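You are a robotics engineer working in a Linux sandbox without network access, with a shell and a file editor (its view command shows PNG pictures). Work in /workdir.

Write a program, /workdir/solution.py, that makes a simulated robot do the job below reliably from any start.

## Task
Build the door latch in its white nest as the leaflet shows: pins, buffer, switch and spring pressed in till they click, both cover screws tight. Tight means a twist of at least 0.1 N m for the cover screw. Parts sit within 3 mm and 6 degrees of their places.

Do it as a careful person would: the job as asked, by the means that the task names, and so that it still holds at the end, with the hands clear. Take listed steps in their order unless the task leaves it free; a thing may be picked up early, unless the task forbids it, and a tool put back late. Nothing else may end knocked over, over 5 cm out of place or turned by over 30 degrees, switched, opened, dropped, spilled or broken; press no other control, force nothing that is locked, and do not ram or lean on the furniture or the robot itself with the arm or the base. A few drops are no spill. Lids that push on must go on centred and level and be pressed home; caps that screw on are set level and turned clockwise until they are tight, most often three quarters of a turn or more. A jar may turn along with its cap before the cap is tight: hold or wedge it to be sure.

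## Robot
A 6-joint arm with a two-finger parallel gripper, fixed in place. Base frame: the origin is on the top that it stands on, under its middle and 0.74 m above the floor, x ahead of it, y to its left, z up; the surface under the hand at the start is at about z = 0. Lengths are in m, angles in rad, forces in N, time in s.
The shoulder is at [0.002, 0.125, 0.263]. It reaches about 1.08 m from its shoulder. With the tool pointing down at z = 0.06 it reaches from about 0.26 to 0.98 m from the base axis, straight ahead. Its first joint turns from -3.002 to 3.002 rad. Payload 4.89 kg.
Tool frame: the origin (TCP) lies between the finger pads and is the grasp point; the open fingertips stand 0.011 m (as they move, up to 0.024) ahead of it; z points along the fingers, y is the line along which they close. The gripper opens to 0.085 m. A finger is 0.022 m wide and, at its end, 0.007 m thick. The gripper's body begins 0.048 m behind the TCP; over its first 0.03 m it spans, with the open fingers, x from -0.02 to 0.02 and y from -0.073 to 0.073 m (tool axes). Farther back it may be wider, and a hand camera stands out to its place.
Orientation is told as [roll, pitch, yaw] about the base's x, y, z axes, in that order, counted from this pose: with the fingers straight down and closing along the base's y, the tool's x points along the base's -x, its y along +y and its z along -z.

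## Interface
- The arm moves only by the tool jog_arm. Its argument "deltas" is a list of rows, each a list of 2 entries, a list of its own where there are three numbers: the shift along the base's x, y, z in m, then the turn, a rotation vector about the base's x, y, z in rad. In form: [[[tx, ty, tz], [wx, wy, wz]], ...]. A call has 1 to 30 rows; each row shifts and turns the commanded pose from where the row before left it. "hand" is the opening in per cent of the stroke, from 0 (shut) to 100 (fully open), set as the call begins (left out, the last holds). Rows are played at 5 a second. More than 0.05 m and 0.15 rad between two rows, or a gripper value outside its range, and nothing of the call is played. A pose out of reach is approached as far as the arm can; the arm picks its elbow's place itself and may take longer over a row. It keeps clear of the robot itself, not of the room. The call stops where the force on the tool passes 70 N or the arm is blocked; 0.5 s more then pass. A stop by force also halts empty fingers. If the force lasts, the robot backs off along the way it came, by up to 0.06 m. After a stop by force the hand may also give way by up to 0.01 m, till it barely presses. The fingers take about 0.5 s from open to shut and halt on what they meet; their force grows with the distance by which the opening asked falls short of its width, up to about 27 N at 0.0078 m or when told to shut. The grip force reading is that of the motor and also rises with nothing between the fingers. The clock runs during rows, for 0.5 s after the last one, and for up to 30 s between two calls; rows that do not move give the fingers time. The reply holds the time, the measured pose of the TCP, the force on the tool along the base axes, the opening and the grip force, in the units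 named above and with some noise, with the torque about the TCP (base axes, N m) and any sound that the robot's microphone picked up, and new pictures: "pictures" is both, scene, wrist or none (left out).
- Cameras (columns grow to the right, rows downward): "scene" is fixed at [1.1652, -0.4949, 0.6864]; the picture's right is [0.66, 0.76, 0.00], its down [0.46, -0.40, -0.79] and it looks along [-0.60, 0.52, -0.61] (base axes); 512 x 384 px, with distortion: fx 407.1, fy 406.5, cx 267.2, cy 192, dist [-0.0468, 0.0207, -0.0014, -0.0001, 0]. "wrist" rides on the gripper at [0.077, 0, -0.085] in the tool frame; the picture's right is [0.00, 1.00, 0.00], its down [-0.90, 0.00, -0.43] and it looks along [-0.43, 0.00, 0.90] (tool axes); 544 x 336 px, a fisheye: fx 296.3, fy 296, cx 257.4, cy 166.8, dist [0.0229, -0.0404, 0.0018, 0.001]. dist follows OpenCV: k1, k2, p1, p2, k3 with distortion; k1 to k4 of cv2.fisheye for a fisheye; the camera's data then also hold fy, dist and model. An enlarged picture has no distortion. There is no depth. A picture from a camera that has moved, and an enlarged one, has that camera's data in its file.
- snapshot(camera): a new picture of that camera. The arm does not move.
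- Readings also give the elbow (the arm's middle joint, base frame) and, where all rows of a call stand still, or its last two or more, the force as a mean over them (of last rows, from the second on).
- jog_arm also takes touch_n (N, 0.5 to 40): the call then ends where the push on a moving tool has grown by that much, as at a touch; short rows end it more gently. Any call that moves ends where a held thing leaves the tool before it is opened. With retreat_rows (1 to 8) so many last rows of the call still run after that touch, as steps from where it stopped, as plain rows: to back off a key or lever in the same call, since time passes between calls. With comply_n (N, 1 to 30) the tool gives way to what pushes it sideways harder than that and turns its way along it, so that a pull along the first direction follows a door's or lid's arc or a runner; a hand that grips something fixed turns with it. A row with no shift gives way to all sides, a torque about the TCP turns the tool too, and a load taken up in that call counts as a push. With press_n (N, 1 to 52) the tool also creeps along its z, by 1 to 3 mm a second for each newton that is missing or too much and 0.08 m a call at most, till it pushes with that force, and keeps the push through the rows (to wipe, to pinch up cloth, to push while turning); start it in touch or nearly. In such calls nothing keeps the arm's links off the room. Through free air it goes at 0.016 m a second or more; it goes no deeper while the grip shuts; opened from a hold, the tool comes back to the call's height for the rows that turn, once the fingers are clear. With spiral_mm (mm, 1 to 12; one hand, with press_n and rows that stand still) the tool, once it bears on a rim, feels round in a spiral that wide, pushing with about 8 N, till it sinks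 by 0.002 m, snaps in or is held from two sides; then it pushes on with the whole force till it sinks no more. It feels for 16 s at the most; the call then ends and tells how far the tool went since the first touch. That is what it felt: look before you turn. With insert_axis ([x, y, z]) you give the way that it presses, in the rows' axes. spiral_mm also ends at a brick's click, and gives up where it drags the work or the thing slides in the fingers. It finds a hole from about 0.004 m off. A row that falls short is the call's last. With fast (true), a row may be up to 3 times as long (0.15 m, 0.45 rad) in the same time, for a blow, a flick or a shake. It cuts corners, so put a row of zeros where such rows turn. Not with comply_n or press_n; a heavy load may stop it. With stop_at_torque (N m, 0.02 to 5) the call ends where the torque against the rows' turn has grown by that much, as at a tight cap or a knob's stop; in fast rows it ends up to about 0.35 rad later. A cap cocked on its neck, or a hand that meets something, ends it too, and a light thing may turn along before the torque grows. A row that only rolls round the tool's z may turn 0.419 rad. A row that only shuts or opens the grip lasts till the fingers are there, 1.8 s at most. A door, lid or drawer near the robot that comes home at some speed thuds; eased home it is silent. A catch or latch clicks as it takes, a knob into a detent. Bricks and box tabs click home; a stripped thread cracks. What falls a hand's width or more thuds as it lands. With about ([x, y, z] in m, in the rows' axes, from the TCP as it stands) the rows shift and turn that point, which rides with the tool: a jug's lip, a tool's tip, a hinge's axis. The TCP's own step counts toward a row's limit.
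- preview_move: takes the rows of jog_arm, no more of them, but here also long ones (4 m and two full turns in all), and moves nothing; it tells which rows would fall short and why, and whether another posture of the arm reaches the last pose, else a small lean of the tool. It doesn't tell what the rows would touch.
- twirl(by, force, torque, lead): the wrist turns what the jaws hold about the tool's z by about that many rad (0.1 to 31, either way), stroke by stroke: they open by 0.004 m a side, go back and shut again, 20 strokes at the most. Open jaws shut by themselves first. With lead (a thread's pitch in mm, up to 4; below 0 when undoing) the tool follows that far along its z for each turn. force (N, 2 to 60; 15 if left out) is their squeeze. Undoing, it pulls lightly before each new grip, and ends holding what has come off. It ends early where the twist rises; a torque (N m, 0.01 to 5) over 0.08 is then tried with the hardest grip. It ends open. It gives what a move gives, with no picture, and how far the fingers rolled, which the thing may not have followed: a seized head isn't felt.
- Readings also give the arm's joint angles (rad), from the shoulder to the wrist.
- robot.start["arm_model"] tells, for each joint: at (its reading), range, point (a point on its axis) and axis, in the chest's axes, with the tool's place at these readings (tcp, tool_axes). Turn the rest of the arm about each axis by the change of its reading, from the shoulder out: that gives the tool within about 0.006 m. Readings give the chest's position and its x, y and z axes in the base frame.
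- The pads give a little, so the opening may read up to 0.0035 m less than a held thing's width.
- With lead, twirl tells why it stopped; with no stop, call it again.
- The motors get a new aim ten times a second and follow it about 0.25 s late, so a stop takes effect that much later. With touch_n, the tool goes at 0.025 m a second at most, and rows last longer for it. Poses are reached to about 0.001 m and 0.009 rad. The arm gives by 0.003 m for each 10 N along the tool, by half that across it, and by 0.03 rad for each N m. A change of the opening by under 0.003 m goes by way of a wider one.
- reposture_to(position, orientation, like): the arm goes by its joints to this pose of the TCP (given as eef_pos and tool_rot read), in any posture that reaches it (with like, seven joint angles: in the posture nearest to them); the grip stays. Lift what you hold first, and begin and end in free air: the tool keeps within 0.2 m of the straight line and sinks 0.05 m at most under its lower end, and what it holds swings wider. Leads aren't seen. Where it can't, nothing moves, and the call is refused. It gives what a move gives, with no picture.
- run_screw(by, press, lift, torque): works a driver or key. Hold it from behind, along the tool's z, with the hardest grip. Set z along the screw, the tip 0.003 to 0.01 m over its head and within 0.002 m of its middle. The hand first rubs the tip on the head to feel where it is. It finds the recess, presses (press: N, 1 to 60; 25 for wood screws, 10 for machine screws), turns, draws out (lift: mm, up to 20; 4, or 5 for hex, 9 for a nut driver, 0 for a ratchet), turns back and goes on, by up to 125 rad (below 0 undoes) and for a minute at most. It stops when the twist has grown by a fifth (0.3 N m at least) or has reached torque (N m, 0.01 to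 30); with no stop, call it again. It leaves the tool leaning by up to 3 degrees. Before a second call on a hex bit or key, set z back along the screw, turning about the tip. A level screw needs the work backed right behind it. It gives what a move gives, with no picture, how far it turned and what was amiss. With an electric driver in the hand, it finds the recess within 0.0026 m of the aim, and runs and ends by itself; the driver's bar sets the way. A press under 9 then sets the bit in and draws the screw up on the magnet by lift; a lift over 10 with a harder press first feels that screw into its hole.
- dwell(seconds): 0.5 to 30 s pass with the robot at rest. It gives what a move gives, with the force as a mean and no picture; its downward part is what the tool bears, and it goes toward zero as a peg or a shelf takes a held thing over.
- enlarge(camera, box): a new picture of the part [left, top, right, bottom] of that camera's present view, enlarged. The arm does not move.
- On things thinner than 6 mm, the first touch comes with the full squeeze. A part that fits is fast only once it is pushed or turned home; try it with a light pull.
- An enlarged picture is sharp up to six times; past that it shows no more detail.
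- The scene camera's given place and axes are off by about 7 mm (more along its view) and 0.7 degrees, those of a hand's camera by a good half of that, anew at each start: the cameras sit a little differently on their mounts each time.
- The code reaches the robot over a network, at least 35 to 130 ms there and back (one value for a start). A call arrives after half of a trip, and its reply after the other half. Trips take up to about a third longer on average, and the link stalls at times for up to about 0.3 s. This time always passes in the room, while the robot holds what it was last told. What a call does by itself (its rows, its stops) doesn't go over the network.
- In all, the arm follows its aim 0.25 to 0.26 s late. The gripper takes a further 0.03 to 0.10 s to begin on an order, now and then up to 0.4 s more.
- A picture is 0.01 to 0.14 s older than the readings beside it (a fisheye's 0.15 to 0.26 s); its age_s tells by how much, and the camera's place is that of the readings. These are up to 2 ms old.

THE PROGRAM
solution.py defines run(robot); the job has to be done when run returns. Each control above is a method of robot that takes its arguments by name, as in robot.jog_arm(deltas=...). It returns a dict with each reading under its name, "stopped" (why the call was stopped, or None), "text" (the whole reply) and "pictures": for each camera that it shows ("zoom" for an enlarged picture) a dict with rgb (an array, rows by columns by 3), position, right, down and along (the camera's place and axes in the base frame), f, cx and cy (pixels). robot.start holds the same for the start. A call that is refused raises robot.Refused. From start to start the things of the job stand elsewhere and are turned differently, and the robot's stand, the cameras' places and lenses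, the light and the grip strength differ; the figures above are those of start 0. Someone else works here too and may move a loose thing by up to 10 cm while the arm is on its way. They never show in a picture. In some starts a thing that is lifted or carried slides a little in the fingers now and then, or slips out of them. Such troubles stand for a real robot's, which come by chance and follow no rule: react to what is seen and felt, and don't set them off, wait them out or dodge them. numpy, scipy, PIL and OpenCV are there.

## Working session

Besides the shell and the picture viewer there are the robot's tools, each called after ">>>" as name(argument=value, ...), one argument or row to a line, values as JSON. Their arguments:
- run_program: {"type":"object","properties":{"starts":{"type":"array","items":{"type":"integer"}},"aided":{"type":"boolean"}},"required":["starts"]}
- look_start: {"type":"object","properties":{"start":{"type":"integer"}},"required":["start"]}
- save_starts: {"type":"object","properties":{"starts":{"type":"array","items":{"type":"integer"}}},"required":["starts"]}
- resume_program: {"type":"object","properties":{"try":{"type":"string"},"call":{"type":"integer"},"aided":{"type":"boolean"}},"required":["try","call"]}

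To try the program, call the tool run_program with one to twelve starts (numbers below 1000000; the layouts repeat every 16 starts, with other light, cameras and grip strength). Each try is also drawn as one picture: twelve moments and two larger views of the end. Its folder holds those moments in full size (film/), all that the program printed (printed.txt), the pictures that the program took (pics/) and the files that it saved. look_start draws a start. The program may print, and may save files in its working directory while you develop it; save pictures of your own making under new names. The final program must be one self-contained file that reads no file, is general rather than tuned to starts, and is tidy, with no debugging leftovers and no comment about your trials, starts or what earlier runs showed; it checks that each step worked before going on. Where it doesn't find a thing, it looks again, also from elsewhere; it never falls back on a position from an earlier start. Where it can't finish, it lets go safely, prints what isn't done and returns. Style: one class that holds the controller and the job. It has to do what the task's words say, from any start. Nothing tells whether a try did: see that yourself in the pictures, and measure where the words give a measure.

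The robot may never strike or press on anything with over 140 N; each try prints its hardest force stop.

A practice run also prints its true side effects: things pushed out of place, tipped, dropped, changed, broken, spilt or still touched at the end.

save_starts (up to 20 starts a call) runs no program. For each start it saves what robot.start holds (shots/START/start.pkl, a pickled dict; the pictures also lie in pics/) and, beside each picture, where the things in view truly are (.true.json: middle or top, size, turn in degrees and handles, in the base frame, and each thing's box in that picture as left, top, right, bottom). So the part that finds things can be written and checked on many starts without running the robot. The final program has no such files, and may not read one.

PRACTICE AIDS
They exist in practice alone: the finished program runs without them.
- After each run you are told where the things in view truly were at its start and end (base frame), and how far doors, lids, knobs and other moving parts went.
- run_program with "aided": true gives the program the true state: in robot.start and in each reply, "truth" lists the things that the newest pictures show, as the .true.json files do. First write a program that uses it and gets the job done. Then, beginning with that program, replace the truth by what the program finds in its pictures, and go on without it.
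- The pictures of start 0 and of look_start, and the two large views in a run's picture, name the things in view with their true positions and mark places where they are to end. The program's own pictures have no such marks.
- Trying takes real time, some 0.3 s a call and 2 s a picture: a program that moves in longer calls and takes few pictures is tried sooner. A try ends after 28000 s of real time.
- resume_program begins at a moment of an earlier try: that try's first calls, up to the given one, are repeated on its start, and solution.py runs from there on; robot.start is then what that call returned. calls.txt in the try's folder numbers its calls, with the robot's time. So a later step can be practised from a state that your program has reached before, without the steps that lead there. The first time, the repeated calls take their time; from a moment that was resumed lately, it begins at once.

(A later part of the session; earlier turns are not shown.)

>>> run_program(
  starts=[116,120,121,122,124,125,126,127,130,131,133,135],
)

```text
start 116: the program ran to its end; ended at 1380 s after 645 calls; force stops 0; side effects: none; picture: runs/048_start116/film.png
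truly, at the start (base frame, m): latch frame middle [0.518, -0.095, 0.012], turned -51.0 degrees; latch claw middle [0.242, -0.088, 0.008], turned 0.0 degrees; latch pawl middle [0.453, 0.031, 0.008], turned 77.0 degrees; release lever middle [0.375, 0.151, 0.01], turned 168.0 degrees; latch cover middle [0.331, 0.041, 0.009], turned -77.0 degrees; pivot pin middle [0.616, -0.102, 0.015], turned 8.0 degrees; pivot pin middle [0.865, 0.121, 0.015], turned 40.0 degrees; rubber buffer middle [0.783, 0.094, 0.009], turned 110.0 degrees; micro switch middle [0.627, 0.198, 0.008], turned -44.0 degrees; pawl spring middle [0.721, -0.115, 0.007], turned 102.0 degrees; cover screw middle [0.742, 0.106, 0.008], turned -111.0 degrees; cover screw middle [0.946, 0.055, 0.008], turned 73.0 degrees; leaflet middle [0.673, 0.375, 0.133], turned -14.0 degrees
truly, at the end (base frame, m): latch frame middle [0.6, 0.07, 0.032], turned 0.0 degrees; latch claw middle [0.587, 0.062, 0.034], turned 2.0 degrees; latch pawl middle [0.623, 0.063, 0.034], turned -1.0 degrees; release lever middle [0.648, 0.068, 0.046], turned -3.0 degrees; latch cover middle [0.6, 0.079, 0.052], turned 0.0 degrees; pivot pin middle [0.628, 0.08, 0.035], turned 35.0 degrees; pivot pin middle [0.574, 0.062, 0.035], turned -3.0 degrees; pawl spring middle [0.643, 0.056, 0.028], turned 0.0 degrees; cover screw middle [0.548, 0.098, 0.042], turned -4.0 degrees; cover screw middle [0.652, 0.098, 0.042], turned 124.0 degrees; leaflet middle [0.673, 0.375, 0.133], turned -14.0 degrees; electric cross screwdriver middle [0.957, 0.147, 0.159], turned 19.0 degrees; way bar (green end pushed in: it drives in; red: o middle [0.958, 0.141, 0.109], slid to 0.005 (shut -0.005, open 0.005); electric cross screwdriver shaft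 middle [0.956, 0.145, 0.055], turned to 0.1 degrees (shut 0.0, open 360.0); tool block middle [0.956, 0.145, 0.035], turned 19.0 degrees
truly, parts that move: way bar (green end pushed in: it drives in; red: o slides from -5 (shut) to 5 (open) mm: 5 at the start, 5 to 5 on the way, 5 at the end; electric cross screwdriver shaft turns from 0 (shut) to 360 (open) degrees: -0 at the start, -0 to 0.1 on the way, 0.1 at the end
DRILL
The latch is built and both screws are tight.

start 120: the program ran to its end; ended at 1259 s after 597 calls; force stops 0; side effects: none; picture: runs/048_start120/film.png
truly, at the start (base frame, m): latch frame middle [0.349, -0.62, 0.012], turned 105.0 degrees; latch claw middle [0.161, -0.954, 0.008], turned 105.0 degrees; latch pawl middle [0.213, -0.801, 0.008], turned 175.0 degrees; release lever middle [0.311, -0.836, 0.01], turned 11.0 degrees; latch cover middle [0.137, -0.496, 0.009], turned 42.0 degrees; pivot pin middle [0.413, -0.466, 0.015], turned 10.0 degrees; pivot pin middle [0.367, -0.389, 0.015], turned -6.0 degrees; rubber buffer middle [0.187, -0.357, 0.009], turned -160.0 degrees; micro switch middle [0.455, -0.526, 0.008], turned -12.0 degrees; pawl spring middle [0.345, -0.495, 0.007], turned -155.0 degrees; cover screw middle [0.298, -0.229, 0.008], turned -15.0 degrees; cover screw middle [0.383, -0.499, 0.008], turned -35.0 degrees; leaflet middle [-0.136, -0.59, 0.133], turned 91.0 degrees
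truly, at the end (base frame, m): latch frame middle [0.23, -0.6, 0.032], turned 90.0 degrees; latch claw middle [0.238, -0.613, 0.034], turned 93.0 degrees; latch pawl middle [0.237, -0.577, 0.034], turned 89.0 degrees; release lever middle [0.231, -0.551, 0.046], turned 90.0 degrees; latch cover middle [0.221, -0.6, 0.052], turned 90.0 degrees; pivot pin middle [0.238, -0.626, 0.035], turned -53.0 degrees; pivot pin middle [0.22, -0.572, 0.035], turned -23.0 degrees; pawl spring middle [0.244, -0.557, 0.028], turned 90.0 degrees; cover screw middle [0.202, -0.548, 0.042], turned 82.0 degrees; cover screw middle [0.202, -0.652, 0.042], turned 78.0 degrees; electric cross screwdriver middle [0.08, -0.319, 0.159], turned 68.0 degrees; way bar (green end pushed in: it drives in; red: o middle [0.085, -0.32, 0.109], slid to 0.005 (shut -0.005, open 0.005); electric cross screwdriver shaft middle [0.081, -0.318, 0.055], turned to 0.1 degrees (shut 0.0, open 360.0); tool block middle [0.081, -0.317, 0.035], turned 68.0 degrees; leaflet middle [-0.136, -0.59, 0.133], turned 91.0 degrees
truly, parts that move: way bar (green end pushed in: it drives in; red: o slides from -5 (shut) to 5 (open) mm: 5 at the start, 5 to 5 on the way, 5 at the end; electric cross screwdriver shaft turns from 0 (shut) to 360 (open) degrees: -0 at the start, -0 to 0.1 on the way, 0.1 at the end
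DRILL
The latch is built and both screws are tight.

start 121: the program ran to its end; ended at 1037 s after 467 calls; force stops 0; side effects: none; picture: runs/048_start121/film.png
truly, at the start (base frame, m): latch frame middle [0.487, 0.103, 0.012], turned -91.0 degrees; latch claw middle [0.146, 0.217, 0.008], turned -167.0 degrees; latch pawl middle [0.367, 0.187, 0.008], turned 71.0 degrees; release lever middle [0.439, 0.42, 0.01], turned -88.0 degrees; latch cover middle [0.371, 0.3, 0.009], turned -88.0 degrees; pivot pin middle [0.571, 0.179, 0.015], turned -85.0 degrees; pivot pin middle [0.692, 0.042, 0.015], turned 165.0 degrees; rubber buffer middle [0.604, 0.216, 0.009], turned 76.0 degrees; micro switch middle [0.524, 0.396, 0.008], turned 56.0 degrees; pawl spring middle [0.617, 0.271, 0.006], turned -180.0 degrees; cover screw middle [0.659, 0.369, 0.008], turned 110.0 degrees; cover screw middle [0.758, 0.145, 0.008], turned -119.0 degrees
truly, at the end (base frame, m): latch frame middle [0.5, 0.27, 0.032], turned 0.0 degrees; latch claw middle [0.487, 0.262, 0.034], turned 1.0 degrees; latch pawl middle [0.523, 0.263, 0.034], turned -1.0 degrees; release lever middle [0.549, 0.269, 0.046], turned 0.0 degrees; latch cover middle [0.5, 0.279, 0.052], turned -1.0 degrees; pivot pin middle [0.528, 0.28, 0.035], turned -69.0 degrees; pivot pin middle [0.474, 0.262, 0.035], turned 149.0 degrees; pawl spring middle [0.543, 0.256, 0.028], turned 0.0 degrees; cover screw middle [0.448, 0.298, 0.042], turned -106.0 degrees; cover screw middle [0.552, 0.298, 0.042], turned 18.0 degrees; electric cross screwdriver middle [0.741, 0.387, 0.159], turned -9.0 degrees; way bar (green end pushed in: it drives in; red: o middle [0.74, 0.383, 0.108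], slid to 0.005 (shut -0.005, open 0.005); electric cross screwdriver shaft middle [0.74, 0.389, 0.055], turned to 0.1 degrees (shut 0.0, open 360.0); tool block middle [0.74, 0.39, 0.035], turned -8.0 degrees; leaflet middle [0.512, 0.6, 0.133], turned 2.0 degrees
truly, parts that move: way bar (green end pushed in: it drives in; red: o slides from -5 (shut) to 5 (open) mm: 5 at the start, 5 to 5 on the way, 5 at the end; electric cross screwdriver shaft turns from 0 (shut) to 360 (open) degrees: -0 at the start, -0 to 0.1 on the way, 0.1 at the end
The latch is built and both screws are tight.

start 122: the program ran to its end; ended at 1107 s after 531 calls; force stops 0; side effects: none; picture: runs/048_start122/film.png
truly, at the start (base frame, m): latch frame middle [0.11, 0.399, 0.012], turned -57.0 degrees; latch claw middle [-0.093, 0.48, 0.008], turned -25.0 degrees; latch pawl middle [0.029, 0.549, 0.008], turned 165.0 degrees; release lever middle [0.208, 0.246, 0.01], turned 94.0 degrees; latch cover middle [0.124, 0.709, 0.009], turned 17.0 degrees; pivot pin middle [0.259, 0.704, 0.015], turned -33.0 degrees; pivot pin middle [0.062, 0.635, 0.015], turned 82.0 degrees; rubber buffer middle [0.437, 0.809, 0.008], turned 141.0 degrees; micro switch middle [0.3, 0.538, 0.008], turned 14.0 degrees; pawl spring middle [0.273, 0.475, 0.007], turned 118.0 degrees; cover screw middle [0.441, 0.619, 0.008], turned 42.0 degrees; electric cross screwdriver middle [0.243, 0.844, 0.159], turned 27.0 degrees; leaflet middle [-0.029, 0.825, 0.133], turned 41.0 degrees; way bar (green end pushed in: it drives in; red: o middle [0.246, 0.84, 0.108], slid to 0.005 (shut -0.005, open 0.005)
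truly, at the end (base frame, m): latch frame middle [0.198, 0.58, 0.032], turned 45.0 degrees; latch claw middle [0.194, 0.565, 0.034], turned 46.0 degrees; latch pawl middle [0.22, 0.591, 0.034], turned 44.0 degrees; release lever middle [0.233, 0.614, 0.046], turned 44.0 degrees; latch cover middle [0.192, 0.586, 0.052], turned 45.0 degrees; pivot pin middle [0.185, 0.556, 0.035], turned -97.0 degrees; pivot pin middle [0.211, 0.607, 0.035], turned 67.0 degrees; pawl spring middle [0.238, 0.6, 0.028], turned 45.0 degrees; cover screw middle [0.215, 0.636, 0.042], turned 180.0 degrees; cover screw middle [0.141, 0.563, 0.042], turned 143.0 degrees; electric cross screwdriver middle [0.244, 0.847, 0.159], turned 27.0 degrees; way bar (green end pushed in: it drives in; red: o middle [0.246, 0.842, 0.109], slid to 0.005 (shut -0.005, open 0.005); electric cross screwdriver shaft middle [0.243, 0.845, 0.055], turned to 0.1 degrees (shut 0.0, open 360.0); tool block middle [0.243, 0.845, 0.035], turned 27.0 degrees; leaflet middle [-0.029, 0.825, 0.133], turned 41.0 degrees
truly, parts that move: way bar (green end pushed in: it drives in; red: o slides from -5 (shut) to 5 (open) mm: 5 at the start, 5 to 5 on the way, 5 at the end; electric cross screwdriver shaft turns from 0 (shut) to 360 (open) degrees: -0 at the start, -0 to 0.1 on the way, 0.1 at the end
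The latch is built and both screws are tight.

start 124: the program ran to its end; ended at 1022 s after 520 calls; force stops 0; side effects: none; picture: runs/048_start124/film.png
truly, at the start (base frame, m): latch frame middle [0.611, 0.113, 0.012], turned 5.0 degrees; latch claw middle [0.542, 0.409, 0.008], turned -85.0 degrees; latch pawl middle [0.413, 0.366, 0.008], turned -89.0 degrees; release lever middle [0.396, 0.176, 0.01], turned -26.0 degrees; latch cover middle [0.659, 0.363, 0.009], turned 20.0 degrees; pivot pin middle [0.579, 0.471, 0.015], turned 128.0 degrees; pivot pin middle [0.774, 0.133, 0.015], turned -123.0 degrees; rubber buffer middle [0.769, 0.089, 0.009], turned -3.0 degrees; micro switch middle [0.962, 0.203, 0.008], turned -54.0 degrees; pawl spring middle [0.791, 0.296, 0.007], turned -12.0 degrees; cover screw middle [0.756, 0.314, 0.008], turned -157.0 degrees; cover screw middle [0.943, 0.256, 0.008], turned 119.0 degrees
truly, at the end (base frame, m): latch frame middle [0.6, 0.27, 0.032], turned 0.0 degrees; latch claw middle [0.587, 0.262, 0.034], turned 2.0 degrees; latch pawl middle [0.623, 0.263, 0.034], turned -2.0 degrees; release lever middle [0.649, 0.268, 0.046], turned -3.0 degrees; latch cover middle [0.6, 0.279, 0.052], turned -1.0 degrees; pivot pin middle [0.628, 0.28, 0.035], turned 111.0 degrees; pivot pin middle [0.574, 0.262, 0.035], turned -165.0 degrees; pawl spring middle [0.643, 0.256, 0.028], turned 0.0 degrees; cover screw middle [0.652, 0.298, 0.042], turned -54.0 degrees; cover screw middle [0.548, 0.298, 0.042], turned -106.0 degrees; electric cross screwdriver middle [0.799, 0.406, 0.159], turned -7.0 degrees; way bar (green end pushed in: it drives in; red: o middle [0.798, 0.4, 0.109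], slid to 0.005 (shut -0.005, open 0.005); electric cross screwdriver shaft middle [0.798, 0.405, 0.055], turned to 0.0 degrees (shut 0.0, open 360.0); tool block middle [0.798, 0.405, 0.035], turned -7.0 degrees; leaflet middle [0.612, 0.612, 0.133], turned -3.0 degrees
truly, parts that move: way bar (green end pushed in: it drives in; red: o slides from -5 (shut) to 5 (open) mm: 5 at the start, 5 to 5 on the way, 5 at the end; electric cross screwdriver shaft turns from 0 (shut) to 360 (open) degrees: -0 at the start, -0 to -0 on the way, 0 at the end
The latch is built and both screws are tight.

start 125: the program ran to its end; ended at 1352 s after 644 calls; force stops 0; side effects: none; picture: runs/048_start125/film.png
truly, at the start (base frame, m): latch frame middle [0.594, 0.112, 0.012], turned 18.0 degrees; latch claw middle [0.364, 0.337, 0.008], turned -15.0 degrees; latch pawl middle [0.274, 0.287, 0.008], turned -35.0 degrees; release lever middle [0.257, 0.434, 0.01], turned 68.0 degrees; latch cover middle [0.412, 0.05, 0.009], turned -33.0 degrees; pivot pin middle [0.439, 0.352, 0.015], turned 146.0 degrees; pivot pin middle [0.53, 0.405, 0.015], turned 26.0 degrees; rubber buffer middle [0.518, 0.363, 0.009], turned -15.0 degrees; micro switch middle [0.921, 0.139, 0.008], turned 60.0 degrees; pawl spring middle [0.661, 0.258, 0.006], turned -90.0 degrees; cover screw middle [0.823, 0.139, 0.008], turned 178.0 degrees; electric cross screwdriver middle [0.751, 0.333, 0.159], turned -11.0 degrees
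truly, at the end (base frame, m): latch frame middle [0.55, 0.27, 0.032], turned 0.0 degrees; latch claw middle [0.537, 0.262, 0.034], turned 2.0 degrees; latch pawl middle [0.573, 0.263, 0.034], turned -1.0 degrees; release lever middle [0.599, 0.269, 0.046], turned 0.0 degrees; latch cover middle [0.55, 0.279, 0.052], turned 0.0 degrees; pivot pin middle [0.524, 0.262, 0.035], turned 86.0 degrees; pivot pin middle [0.578, 0.28, 0.035], turned 10.0 degrees; pawl spring middle [0.593, 0.256, 0.028], turned 0.0 degrees; cover screw middle [0.602, 0.298, 0.042], turned -171.0 degrees; cover screw middle [0.498, 0.298, 0.042], turned -84.0 degrees; electric cross screwdriver middle [0.751, 0.334, 0.159], turned -11.0 degrees; way bar (green end pushed in: it drives in; red: o middle [0.75, 0.329, 0.109], slid to 0.005 (shut -0.005, open 0.005); electric cross screwdriver shaft middle [0.751, 0.334, 0.055], turned to 0.1 degrees (shut 0.0, open 360.0); tool block middle [0.75, 0.333, 0.035], turned -11.0 degrees; leaflet middle [0.624, 0.62, 0.133], turned -3.0 degrees
truly, parts that move: way bar (green end pushed in: it drives in; red: o slides from -5 (shut) to 5 (open) mm: 5 at the start, 5 to 5 on the way, 5 at the end; electric cross screwdriver shaft turns from 0 (shut) to 360 (open) degrees: -0 at the start, -0 to 0.1 on the way, 0.1 at the end
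DRILL
The latch is built and both screws are tight.

start 126: the program ran to its end; ended at 1176 s after 546 calls; force stops 0; side effects: none; picture: runs/048_start126/film.png
truly, at the start (base frame, m): latch frame middle [0.554, 0.039, 0.012], turned 23.0 degrees; latch claw middle [0.24, 0.251, 0.008], turned 56.0 degrees; latch pawl middle [0.371, 0.451, 0.008], turned -51.0 degrees; release lever middle [0.656, 0.316, 0.01], turned 0.0 degrees; latch cover middle [0.435, 0.3, 0.009], turned 116.0 degrees; pivot pin middle [0.869, 0.118, 0.015], turned -74.0 degrees; pivot pin middle [0.838, 0.328, 0.015], turned -148.0 degrees; rubber buffer middle [0.736, 0.093, 0.009], turned 167.0 degrees; micro switch middle [0.789, 0.292, 0.008], turned 45.0 degrees; pawl spring middle [0.697, 0.104, 0.007], turned -144.0 degrees; cover screw middle [0.732, 0.329, 0.008], turned 33.0 degrees; cover screw middle [0.67, 0.134, 0.008], turned 169.0 degrees
truly, at the end (base frame, m): latch frame middle [0.6, 0.22, 0.032], turned 0.0 degrees; latch claw middle [0.587, 0.212, 0.034], turned 2.0 degrees; latch pawl middle [0.623, 0.213, 0.034], turned -1.0 degrees; release lever middle [0.648, 0.219, 0.046], turned -2.0 degrees; latch cover middle [0.6, 0.229, 0.052], turned 0.0 degrees; pivot pin middle [0.574, 0.212, 0.035], turned -151.0 degrees; pivot pin middle [0.628, 0.23, 0.035], turned -134.0 degrees; pawl spring middle [0.643, 0.206, 0.028], turned 0.0 degrees; cover screw middle [0.652, 0.248, 0.042], turned 144.0 degrees; cover screw middle [0.548, 0.248, 0.042], turned -47.0 degrees; leaflet middle [0.656, 0.496, 0.133], turned -3.0 degrees; electric cross screwdriver middle [0.927, 0.327, 0.159], turned 7.0 degrees; way bar (green end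 pushed in: it drives in; red: o middle [0.927, 0.322, 0.109], slid to 0.005 (shut -0.005, open 0.005); electric cross screwdriver shaft middle [0.926, 0.327, 0.055], turned to 0.1 degrees (shut 0.0, open 360.0); tool block middle [0.925, 0.327, 0.035], turned 7.0 degrees
truly, parts that move: way bar (green end pushed in: it drives in; red: o slides from -5 (shut) to 5 (open) mm: 5 at the start, 5 to 5 on the way, 5 at the end; electric cross screwdriver shaft turns from 0 (shut) to 360 (open) degrees: -0 at the start, -0 to 0.1 on the way, 0.1 at the end
The latch is built and both screws are tight.

start 127: the program ran to its end; ended at 644 s after 256 calls; force stops 0; side effects: none; picture: runs/048_start127/film.png
truly, at the start (base frame, m): latch frame middle [0.581, 0.052, 0.012], turned -119.0 degrees; latch claw middle [0.443, 0.251, 0.008], turned 133.0 degrees; latch pawl middle [0.461, 0.338, 0.008], turned -150.0 degrees; release lever middle [0.568, 0.395, 0.01], turned 78.0 degrees; latch cover middle [0.291, 0.374, 0.009], turned -140.0 degrees; pivot pin middle [0.775, 0.385, 0.015], turned 90.0 degrees; pivot pin middle [0.749, 0.298, 0.015], turned -62.0 degrees; rubber buffer middle [0.817, 0.343, 0.009], turned 28.0 degrees; micro switch middle [0.685, 0.084, 0.008], turned 174.0 degrees; pawl spring middle [0.976, 0.328, 0.007], turned -42.0 degrees; cover screw middle [0.725, 0.185, 0.008], turned -163.0 degrees; cover screw middle [0.873, 0.313, 0.008], turned -23.0 degrees
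truly, at the end (base frame, m): latch frame middle [0.6, 0.27, 0.032], turned 0.0 degrees; latch claw middle [0.443, 0.251, 0.008], turned 133.0 degrees; latch pawl middle [0.461, 0.338, 0.008], turned -150.0 degrees; release lever middle [0.568, 0.395, 0.01], turned 78.0 degrees; latch cover middle [0.291, 0.374, 0.009], turned -140.0 degrees; pivot pin middle [0.628, 0.28, 0.035], turned 91.0 degrees; pivot pin middle [0.574, 0.262, 0.035], turned -120.0 degrees; rubber buffer middle [0.6, 0.287, 0.029], turned -75.0 degrees; micro switch middle [0.572, 0.29, 0.029], turned 0.0 degrees; pawl spring middle [0.976, 0.328, 0.007], turned -42.0 degrees; cover screw middle [0.725, 0.185, 0.008], turned -163.0 degrees; cover screw middle [0.873, 0.313, 0.008], turned -23.0 degrees
truly, parts that move: way bar (green end pushed in: it drives in; red: o slides from -5 (shut) to 5 (open) mm: 5 at the start, 5 to 5 on the way, 5 at the end; electric cross screwdriver shaft turns from 0 (shut) to 360 (open) degrees: -0 at the start, -0 to -0 on the way, -0 at the end
DRILL
Stopped: no spring was found that could be gripped. Not done: setting in the spring, setting in the claw, setting in the pawl, setting in the lever, setting in the cover, setting in the screw, setting in the screw, tightening the screws, the last check, clearing away.

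start 130: the program ran to its end; ended at 1241 s after 556 calls; force stops 0; side effects: none; picture: runs/048_start130/film.png
truly, at the start (base frame, m): latch frame middle [0.465, 0.028, 0.012], turned 175.0 degrees; latch claw middle [0.338, 0.333, 0.008], turned -121.0 degrees; latch pawl middle [0.178, 0.164, 0.008], turned -22.0 degrees; release lever middle [0.256, 0.217, 0.01], turned -46.0 degrees; latch cover middle [0.48, 0.347, 0.009], turned 147.0 degrees; pivot pin middle [0.486, 0.121, 0.015], turned 18.0 degrees; pivot pin middle [0.619, 0.148, 0.015], turned -127.0 degrees; rubber buffer middle [0.7, 0.067, 0.009], turned -134.0 degrees; micro switch middle [0.898, 0.14, 0.008], turned -162.0 degrees; pawl spring middle [0.535, 0.115, 0.007], turned -13.0 degrees; leaflet middle [0.466, 0.529, 0.133], turned 0.0 degrees
truly, at the end (base frame, m): latch frame middle [0.5, 0.22, 0.032], turned 0.0 degrees; latch claw middle [0.487, 0.212, 0.034], turned 1.0 degrees; latch pawl middle [0.523, 0.213, 0.034], turned -1.0 degrees; release lever middle [0.549, 0.219, 0.046], turned -1.0 degrees; latch cover middle [0.5, 0.229, 0.052], turned 0.0 degrees; pivot pin middle [0.528, 0.23, 0.035], turned 34.0 degrees; pivot pin middle [0.474, 0.212, 0.035], turned -156.0 degrees; pawl spring middle [0.543, 0.206, 0.028], turned 0.0 degrees; cover screw middle [0.448, 0.248, 0.042], turned -114.0 degrees; cover screw middle [0.552, 0.248, 0.042], turned -129.0 degrees; electric cross screwdriver middle [0.813, 0.312, 0.159], turned -33.0 degrees; leaflet middle [0.466, 0.529, 0.133], turned 0.0 degrees; way bar (green end pushed in: it drives in; red: o middle [0.811, 0.308, 0.108], slid to 0.005 (shut -0.005, open 0.005); electric cross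 screwdriver shaft middle [0.814, 0.312, 0.055], turned to 0.1 degrees (shut 0.0, open 360.0); tool block middle [0.815, 0.312, 0.035], turned -38.0 degrees
truly, parts that move: way bar (green end pushed in: it drives in; red: o slides from -5 (shut) to 5 (open) mm: 5 at the start, 5 to 5 on the way, 5 at the end; electric cross screwdriver shaft turns from 0 (shut) to 360 (open) degrees: -0 at the start, -0 to 0.1 on the way, 0.1 at the end
DRILL
The latch is built and both screws are tight.

start 131: the program ran to its end; ended at 1041 s after 470 calls; force stops 0; side effects: none; picture: runs/048_start131/film.png
truly, at the start (base frame, m): latch frame middle [0.364, 0.047, 0.012], turned -175.0 degrees; latch claw middle [0.413, 0.166, 0.008], turned -23.0 degrees; latch pawl middle [0.15, 0.338, 0.008], turned -10.0 degrees; release lever middle [0.238, 0.303, 0.01], turned 52.0 degrees; latch cover middle [0.359, 0.342, 0.009], turned 27.0 degrees; pivot pin middle [0.552, 0.155, 0.015], turned 24.0 degrees; pivot pin middle [0.486, 0.451, 0.015], turned 134.0 degrees; rubber buffer middle [0.583, 0.399, 0.009], turned 121.0 degrees; micro switch middle [0.515, 0.376, 0.008], turned -60.0 degrees; pawl spring middle [0.741, 0.145, 0.007], turned -165.0 degrees; cover screw middle [0.788, 0.121, 0.008], turned 6.0 degrees; cover screw middle [0.581, 0.354, 0.008], turned -15.0 degrees; electric cross screwdriver middle [0.722, 0.412, 0.159], turned -18.0 degrees; way bar (green end pushed in: it drives in; red: o middle [0.72, 0.408, 0.108], slid to 0.005 (shut -0.005, open 0.005); electric cross screwdriver shaft middle [0.722, 0.413, 0.055], turned to -0.0 degrees (shut 0.0, open 360.0)
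truly, at the end (base frame, m): latch frame middle [0.5, 0.27, 0.032], turned 0.0 degrees; latch claw middle [0.487, 0.262, 0.034], turned 1.0 degrees; latch pawl middle [0.523, 0.263, 0.034], turned -2.0 degrees; release lever middle [0.549, 0.27, 0.046], turned 0.0 degrees; latch cover middle [0.5, 0.279, 0.052], turned 0.0 degrees; pivot pin middle [0.474, 0.262, 0.035], turned -22.0 degrees; pivot pin middle [0.528, 0.28, 0.035], turned 119.0 degrees; pawl spring middle [0.543, 0.256, 0.028], turned 0.0 degrees; cover screw middle [0.448, 0.298, 0.042], turned 147.0 degrees; cover screw middle [0.552, 0.298, 0.042], turned 38.0 degrees; electric cross screwdriver middle [0.723, 0.412, 0.159], turned -18.0 degrees; way bar (green end pushed in: it drives in; red: o middle [0.721, 0.408, 0.108], slid to 0.005 (shut -0.005, open 0.005); electric cross screwdriver shaft middle [0.722, 0.413, 0.055], turned to 0.1 degrees (shut 0.0, open 360.0); tool block middle [0.722, 0.414, 0.035], turned -18.0 degrees; leaflet middle [0.56, 0.601, 0.133], turned 0.0 degrees
truly, parts that move: way bar (green end pushed in: it drives in; red: o slides from -5 (shut) to 5 (open) mm: 5 at the start, 5 to 5 on the way, 5 at the end; electric cross screwdriver shaft turns from 0 (shut) to 360 (open) degrees: -0 at the start, -0 to 0.1 on the way, 0.1 at the end
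The latch is built and both screws are tight.

start 133: the program ran to its end; ended at 1087 s after 509 calls; force stops 0; side effects: none; picture: runs/048_start133/film.png
truly, at the start (base frame, m): latch frame middle [0.296, -0.42, 0.012], turned -102.0 degrees; latch claw middle [0.269, -0.28, 0.008], turned -116.0 degrees; latch pawl middle [0.236, -0.084, 0.008], turned -139.0 degrees; release lever middle [0.272, -0.183, 0.01], turned -129.0 degrees; latch cover middle [0.499, -0.168, 0.009], turned 131.0 degrees; pivot pin middle [0.367, -0.292, 0.015], turned -100.0 degrees; pivot pin middle [0.605, -0.351, 0.015], turned -110.0 degrees; rubber buffer middle [0.398, -0.463, 0.009], turned -171.0 degrees; micro switch middle [0.398, -0.602, 0.008], turned -124.0 degrees; pawl spring middle [0.624, -0.293, 0.007], turned 100.0 degrees; cover screw middle [0.61, -0.31, 0.008], turned 165.0 degrees; cover screw middle [0.706, -0.491, 0.008], turned 93.0 degrees
truly, at the end (base frame, m): latch frame middle [0.438, -0.269, 0.032], turned -45.0 degrees; latch claw middle [0.423, -0.265, 0.034], turned -45.0 degrees; latch pawl middle [0.45, -0.29, 0.034], turned -47.0 degrees; release lever middle [0.472, -0.304, 0.046], turned -46.0 degrees; latch cover middle [0.445, -0.262, 0.052], turned -45.0 degrees; pivot pin middle [0.465, -0.281, 0.035], turned 169.0 degrees; pivot pin middle [0.415, -0.256, 0.035], turned -154.0 degrees; pawl spring middle [0.459, -0.309, 0.028], turned -46.0 degrees; cover screw middle [0.422, -0.212, 0.042], turned -84.0 degrees; cover screw middle [0.495, -0.286, 0.042], turned 143.0 degrees; leaflet middle [0.636, 0.011, 0.133], turned -45.0 degrees; electric cross screwdriver middle [0.771, -0.417, 0.159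], turned -19.0 degrees; way bar (green end pushed in: it drives in; red: o middle [0.77, -0.422, 0.108], slid to 0.005 (shut -0.005, open 0.005); electric cross screwdriver shaft middle [0.772, -0.417, 0.055], turned to 0.1 degrees (shut 0.0, open 360.0); tool block middle [0.773, -0.417, 0.035], turned -18.0 degrees
truly, parts that move: way bar (green end pushed in: it drives in; red: o slides from -5 (shut) to 5 (open) mm: 5 at the start, 5 to 5 on the way, 5 at the end; electric cross screwdriver shaft turns from 0 (shut) to 360 (open) degrees: -0 at the start, -0 to 0.1 on the way, 0.1 at the end
The latch is built and both screws are tight.

start 135: the program ran to its end; ended at 1231 s after 558 calls; force stops 0; side effects: none; picture: runs/048_start135/film.png
truly, at the start (base frame, m): latch frame middle [0.341, 0.017, 0.012], turned 60.0 degrees; latch claw middle [0.319, 0.24, 0.008], turned -106.0 degrees; latch pawl middle [0.574, 0.233, 0.008], turned -81.0 degrees; release lever middle [0.407, 0.149, 0.01], turned -157.0 degrees; latch cover middle [0.723, 0.225, 0.009], turned -57.0 degrees; pivot pin middle [0.809, 0.203, 0.015], turned 161.0 degrees; pivot pin middle [0.668, -0.029, 0.015], turned 110.0 degrees; rubber buffer middle [0.751, -0.046, 0.009], turned 69.0 degrees; micro switch middle [0.522, 0.009, 0.008], turned -136.0 degrees; pawl spring middle [0.73, 0.098, 0.007], turned 114.0 degrees; cover screw middle [0.975, 0.156, 0.008], turned 172.0 degrees; cover screw middle [0.97, 0.11, 0.008], turned 177.0 degrees
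truly, at the end (base frame, m): latch frame middle [0.6, 0.12, 0.032], turned 0.0 degrees; latch claw middle [0.587, 0.111, 0.034], turned -1.0 degrees; latch pawl middle [0.623, 0.113, 0.034], turned -2.0 degrees; release lever middle [0.648, 0.118, 0.046], turned -3.0 degrees; latch cover middle [0.6, 0.129, 0.052], turned 0.0 degrees; pivot pin middle [0.628, 0.13, 0.035], turned 168.0 degrees; pivot pin middle [0.574, 0.112, 0.035], turned 94.0 degrees; pawl spring middle [0.643, 0.106, 0.028], turned 0.0 degrees; cover screw middle [0.548, 0.148, 0.042], turned -130.0 degrees; cover screw middle [0.652, 0.148, 0.042], turned -51.0 degrees; leaflet middle [0.631, 0.447, 0.133], turned -4.0 degrees; electric cross screwdriver middle [0.932, 0.228, 0.159], turned 15.0 degrees; way bar (green end pushed in: it drives in; red: o middle [0.933, 0.222, 0.109], slid to 0.005 (shut -0.005, open 0.005); electric cross screwdriver shaft middle [0.931, 0.226, 0.055], turned to 0.1 degrees (shut 0.0, open 360.0); tool block middle [0.931, 0.226, 0.035], turned 15.0 degrees
truly, parts that move: way bar (green end pushed in: it drives in; red: o slides from -5 (shut) to 5 (open) mm: 5 at the start, 5 to 5 on the way, 5 at the end; electric cross screwdriver shaft turns from 0 (shut) to 360 (open) degrees: -0 at the start, -0 to 0.1 on the way, 0.1 at the end
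DRILL
The latch is built and both screws are tight.
```

```bash
cd /workdir; ls runs | tail -15; tail -30 runs/048_start127/trace.txt | cut -c1-220; cat runs/048_start127/printed.txt | tail -5
```

```text
045_start121
045_start122
045_start123
048_start116
048_start120
048_start121
048_start122
048_start124
048_start125
048_start126
048_start127
048_start130
048_start131
048_start133
048_start135
[169 412s] examine spring 0.76 [976. 328.   7.] -> 0.76 cpu8
[169 412s] find spring 982.90 321.52 0.36 /-4.4 -11.0 -43.4; 0.76 t12 None cpu8
[169 412s] plan spring 1 (33.1, '-8.30 -8.98 33.79 /-100.8 -100.8 -41.8;', 35.2) 
[169 412s] travel failed 959.78 331.11 72.93 /-143.5 -68.9 -66.9;
[169 412s] pick False 34.8 
[169 412s] MARK find spring real 806 cpu 134
[175 438s] reconsider spring 2 0.74 -> 0.86 982.94 321.34 -0.53 /-6.7 -10.7 -42.2; cpu7
[175 438s] examine spring 0.76 [976. 328.   7.] -> 0.86 cpu9
[175 438s] find spring 982.94 321.34 -0.53 /-6.7 -10.7 -42.2; 0.86 t12 None cpu9
[175 438s] plan spring 1 (36.3, '-8.30 -8.98 33.79 /-100.8 -100.8 -41.8;', 35.2) cpu2
[175 438s] travel failed 960.02 331.81 72.18 /-144.3 -71.4 -64.3;
[175 438s] pick False 34.8 
[175 438s] MARK find spring real 839 cpu 145
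[181 464s] reconsider spring 2 0.77 -> 0.77 982.95 321.27 0.36 /-4.4 -11.0 -43.3; cpu7
[181 464s] examine spring 0.86 [976. 328.   6.] -> None cpu8
[181 464s] MARK search real 868 cpu 154
[185 481s] search spring 0 claw:0.83 pawl:0.83 lever:0.89 cover:0.86 screw:0.57 spring:0.69!(t12) screw:0.48 cpu2
[190 494s] reconsider spring 2 0.56 -> 0.7 983.36 321.69 -0.71 /-1.4 -12.0 -41.7; cpu13
[190 494s] examine spring 0.69 [976. 328.   7.] -> None cpu14
[190 494s] MARK search real 910 cpu 170
[194 517s] search spring 1 claw:0.83 pawl:0.83 lever:0.91 cover:0.86 screw:0.48 screw:0.66 
[194 517s] MARK search real 923 cpu 171
[210 552s] search spring 2 claw:0.84 pawl:0.90 lever:0.90 cover:0.83 spring:0.82(t12) screw:0.55(t180) screw:0.60 cpu4
[210 552s] MARK search real 953 cpu 174
[226 586s] search spring 3 claw:0.83 pawl:0.92 lever:0.90 cover:0.80 spring:0.79(t12) screw:0.54 screw:0.52 cpu4
[226 586s] MARK search real 984 cpu 178
[254 637s] search spring 4 claw:0.83 pawl:0.80 lever:0.89 cover:0.83 spring:0.84(t12) screw:0.55(t180) screw:0.52 screw:0.32(t77) screw:0.33 screw:0.34 cpu6
[254 637s] find UNFINISHED no spring was found that could be gripped
[254 637s] install UNFINISHED no spring was found that could be gripped
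[256 644s] END real 1035 cpu 185
DRILL
Stopped: no spring was found that could be gripped. Not done: setting in the spring, setting in the claw, setting in the pawl, setting in the lever, setting in the cover, setting in the screw, setting in the screw, tightening the screws, the last check, clearing away.
```

```bash
cd /workdir; wc -l src/*.py; cat tmp/anom.sh; cat fin.sh; cat mk.sh
```

```text
  1333 src/ctrl.py
    95 src/dev.py
   288 src/geom.py
     5 src/head.py
     2 src/main.py
   207 src/parts.py
   329 src/vision.py
     9 src/x_a.py
    10 src/x_all.py
    23 src/x_b.py
    40 src/x_c.py
    20 src/x_claw.py
    16 src/x_d.py
    47 src/x_drop.py
    25 src/x_e.py
    17 src/x_f.py
    30 src/x_g.py
    23 src/x_h.py
    17 src/x_i.py
    34 src/x_survey.py
  2570 total
#!/bin/bash
for d in runs/$1*; do echo "== $(basename $d) $(grep END $d/trace.txt | cut -c1-60) tight: $(grep 'stroke True' $d/trace.txt | awk '{print $12}' | tr '\n' ' ')"; grep -E "SLIPPED|UNFIN|set_in False|pick False|restage|search |travel failed|move False|stops so far|thud|crack|Traceback|find_block False" $d/trace.txt | grep -v MARK | cut -c1-${2:-130} | head -${3:-14}; echo "   gauges $(grep -c gauge_tip $d/trace.txt) takes $(grep -c take_driver $d/trace.txt) spirals $(grep -c spiral_mm $d/trace.txt)"; done
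#!/bin/bash
python3 build.py src/head.py src/geom.py src/vision.py src/parts.py src/ctrl.py src/main.py
python3 - <<'F'
s=open('solution.py').read().replace('"""\n\n\nimport','"""\n\nimport',1)
open('solution.py','w').write(s)
F
python3 tmp/lint.py; python3 -m py_compile solution.py; awk 'length>120' solution.py; wc -l solution.py
#!/bin/bash
# mk.sh experiment [run mark]
echo "RESUME=('/workdir/runs/$2/log.pkl',${3:-0})" > tmp/resume.py
python3 build.py src/geom.py src/vision.py src/parts.py src/ctrl.py src/dev.py tmp/resume.py src/$1.py && python3 -m pyflakes solution.py 2>/dev/null | head; python3 -m py_compile solution.py
```

```bash
cd /workdir; grep -n -E "spring" runs/048_start127/trace.txt | cut -c1-240 | head -40; echo; grep -n "def " src/ctrl.py
```

```text
2:[31 67s] survey 599.94 269.80 0.07 /-0.0 -0.0 -0.0; ['stand', 'nest', 'leaflet', 'tray', 'tool'] frame:0.93 switch:0.77 spring:0.67(t12) claw:0.83 pawl:0.83 lever:0.89 cover:0.86 buffer:0.90 screw:0.57 pin:0.52(t180) pin:0.69 pin:0.66 cpu
75:[139 298s] MARK find spring real 658 cpu 89
76:[145 315s] examine spring 0.67 [977. 327.   7.] -> 0.76 cpu2
77:[145 315s] find spring 982.78 321.41 0.35 /-4.4 -11.0 -43.4; 0.76 t12 None cpu2
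78:[145 315s] plan spring 1 (21.1, '-8.30 -8.98 33.79 /-100.8 -100.8 -41.8;', 35.2) 
81:[145 315s] MARK find spring real 680 cpu 92
82:[151 334s] reconsider spring 2 0.76 -> 0.76 982.63 321.29 0.36 /-4.4 -11.0 -43.2; cpu7
83:[151 334s] examine spring 0.76 [976. 328.   7.] -> 0.76 cpu8
84:[151 334s] find spring 982.63 321.29 0.36 /-4.4 -11.0 -43.2; 0.76 t12 None cpu8
85:[151 334s] plan spring 1 (24.1, '-8.30 -8.98 33.79 /-100.8 -100.8 -41.8;', 35.2) 
88:[151 334s] MARK find spring real 709 cpu 103
89:[157 359s] reconsider spring 2 0.75 -> 0.91 982.79 321.14 -1.01 /-7.5 -10.2 -42.2; cpu7
90:[157 359s] examine spring 0.76 [976. 328.   7.] -> 0.91 cpu9
91:[157 359s] find spring 982.79 321.14 -1.01 /-7.5 -10.2 -42.2; 0.91 t12 None cpu9
92:[157 359s] plan spring 1 (27.6, '-8.30 -9.68 34.50 /-100.8 -100.8 -41.8;', 35.2) 
95:[157 359s] MARK find spring real 744 cpu 113
96:[163 386s] reconsider spring 2 0.76 -> 0.76 982.86 321.45 0.37 /-4.4 -11.0 -43.2; cpu7
97:[163 386s] examine spring 0.91 [976. 328.   5.] -> 0.76 cpu8
98:[163 386s] find spring 982.86 321.45 0.37 /-4.4 -11.0 -43.2; 0.76 t12 None cpu8
99:[163 386s] plan spring 1 (30.1, '-8.30 -8.98 33.79 /-100.8 -100.8 -41.8;', 35.2) 
102:[163 386s] MARK find spring real 771 cpu 124
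103:[169 412s] reconsider spring 2 0.76 -> 0.76 982.90 321.52 0.36 /-4.4 -11.0 -43.4; cpu7
104:[169 412s] examine spring 0.76 [976. 328.   7.] -> 0.76 cpu8
105:[169 412s] find spring 982.90 321.52 0.36 /-4.4 -11.0 -43.4; 0.76 t12 None cpu8
106:[169 412s] plan spring 1 (33.1, '-8.30 -8.98 33.79 /-100.8 -100.8 -41.8;', 35.2) 
109:[169 412s] MARK find spring real 806 cpu 134
110:[175 438s] reconsider spring 2 0.74 -> 0.86 982.94 321.34 -0.53 /-6.7 -10.7 -42.2; cpu7
111:[175 438s] examine spring 0.76 [976. 328.   7.] -> 0.86 cpu9
112:[175 438s] find spring 982.94 321.34 -0.53 /-6.7 -10.7 -42.2; 0.86 t12 None cpu9
113:[175 438s] plan spring 1 (36.3, '-8.30 -8.98 33.79 /-100.8 -100.8 -41.8;', 35.2) cpu2
116:[175 438s] MARK find spring real 839 cpu 145
117:[181 464s] reconsider spring 2 0.77 -> 0.77 982.95 321.27 0.36 /-4.4 -11.0 -43.3; cpu7
118:[181 464s] examine spring 0.86 [976. 328.   6.] -> None cpu8
120:[185 481s] search spring 0 claw:0.83 pawl:0.83 lever:0.89 cover:0.86 screw:0.57 spring:0.69!(t12) screw:0.48 cpu2
121:[190 494s] reconsider spring 2 0.56 -> 0.7 983.36 321.69 -0.71 /-1.4 -12.0 -41.7; cpu13
122:[190 494s] examine spring 0.69 [976. 328.   7.] -> None cpu14
124:[194 517s] search spring 1 claw:0.83 pawl:0.83 lever:0.91 cover:0.86 screw:0.48 screw:0.66 
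126:[210 552s] search spring 2 claw:0.84 pawl:0.90 lever:0.90 cover:0.83 spring:0.82(t12) screw:0.55(t180) screw:0.60 cpu4
128:[226 586s] search spring 3 claw:0.83 pawl:0.92 lever:0.90 cover:0.80 spring:0.79(t12) screw:0.54 screw:0.52 cpu4
130:[254 637s] search spring 4 claw:0.83 pawl:0.80 lever:0.89 cover:0.83 spring:0.84(t12) screw:0.55(t180) screw:0.52 screw:0.32(t77) screw:0.33 screw:0.34 cpu6

12:def middle_of(thing):
27:    def __init__(self, robot):
43:    def thing(self, kind, where, agreement=1.0):
46:    def known(self):
51:    def note(self, reply):
63:    def measure_arm(self, start):
70:        def across(v):
77:    def posture(self, tool):
107:    def obstacles(self, without=None, near=None):
122:    def clearance(self, tool, boxes, obstacles, least=-99.0, reserve=5.0):
143:    def hazard(self, tool, boxes, obstacles, least=0.4):
154:    def jog(self, goals, settle=0, **options):
171:    def line(start, goal, step=48.0):
177:    def arc(self, start, goal):
195:    def raised(self, tool, height):
207:    def room(self, tool, obstacles, least=-99.0, reserve=0.0):
217:    def route(self, goal):
222:        def clear(tool, slope):
234:    def travel(self, goal):
245:    def move(self, goal, tolerance=0.7):
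256:    def feel(self, goal, force, step=2.5):
260:    def press(self, force, rows=5, **options):
263:    def rise(self, height=40):
266:    def set_opening(self, opening):
272:    def look(self, points, margin=8.0):
291:    def aim(self, target, distance, azimuth, tilt, rise=0.1, aside=0.0):
299:    def go_to_see(self, target, distance, tilts=(0.35, 0.1, 0.6, 0.85), azimuth=None, avoid=(), **aiming):
320:    def maps(self, views, hue):
324:    def find_nest(self):
342:    def overview(self, spots):
352:    def find_furniture(self, views):
356:        def sheet(half, foot):
379:    def calibrate(self, views):
401:    def remount(self, view):
406:    def mask(self, views, things, margin=3.5):
417:    def floors(self, centre, reach=5):
427:    def shown_at(self, view, pixel):
431:    def colour_share(self, kind, views, where):
445:    def supports(self, without=None):
450:    def on_nest(self, point):
453:    def seat(self, step):
460:    def weigh(self, kind, item):
474:    def fit_screw(self, where, views, slack, reaches):
492:    def best_fit(self, kind, poses, views, slack=ON_TABLE):
506:    def at_all_heights(self, kind, where, view):
514:    def likeliest(self, kind, poses, views):
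523:    def matches(self, kind, rests, views, centre):
533:    def recognise(self, kind, views, centre):
539:    def reconsider(self, thing, views):
563:    def sockets(self, kind):
573:    def covering(self, views, point, margin):
579:    def update(self, views, wanted):
609:    def spot_coloured(self, kind, views):
628:    def spot_large(self, kind, views):
642:    def spot_grey(self, spots, kinds, views):
661:    def survey(self):
674:    def search(self, kind, near, effort):
690:    def suspect(self, kind, centre):
694:    def examine(self, guess, kind, doubt, earlier):
707:        def here():
727:    def phantom(self, thing, part):
732:    def missed(self, part):
736:    def find(self, kind, doubt):
743:        def promise(thing):
746:        def worth_a_look(thing):
769:    def plan(self, part, targets, options, short=0.0):
778:        def hazard(tool, boxes, least=0.4):
810:    def pick(self, part, plan):
834:    def close_on(self, kind, grasp, hold):
852:    def look_at_hold(self, gauged=False):
883:    def carrying(self, target, height):
887:    def height_over(self, target):
890:    def lean(self):
893:    def release(self):
899:    def set_down(self, targets):
908:    def free_spot(self, part=None):
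917:    def laid_out(self, shape, attitude, spot):
924:    def put_aside(self):
929:    def restage(self, part):
955:    def taken(self, step, target):
959:    def lower(self, step, target):
977:    def free_turn(self, target):
987:    def helix(self, start, angle, step, lead=0.0):
995:    def press_home(self, part, step):
1002:        def merit(tool):
1015:    def inspect(self, kind, target, heights):
1032:    def sits(self, step, target, home):
1051:    def snapped(self):
1055:    def secure(self):
1065:    def set_in(self, step, target):
1088:    def claw_askew(self):
1094:    def mend(self, redo):
1104:    def install(self, step):
1133:    def fit_block(self, views, centre):
1142:    def find_block(self):
1158:    def take_driver(self):
1182:    def return_driver(self):
1205:    def gauge_tip(self, spot):
1216:    def twist(self):
1221:    def swept(self, first):
1225:    def engage(self, first, level):
1239:    def stroke(self, first, span):
1249:    def drive(self, screw):
1282:    def sagging(self):
1286:    def tighten_screws(self):
1297:    def check(self):
1305:    def finish(self):
1318:    def build(self):
```

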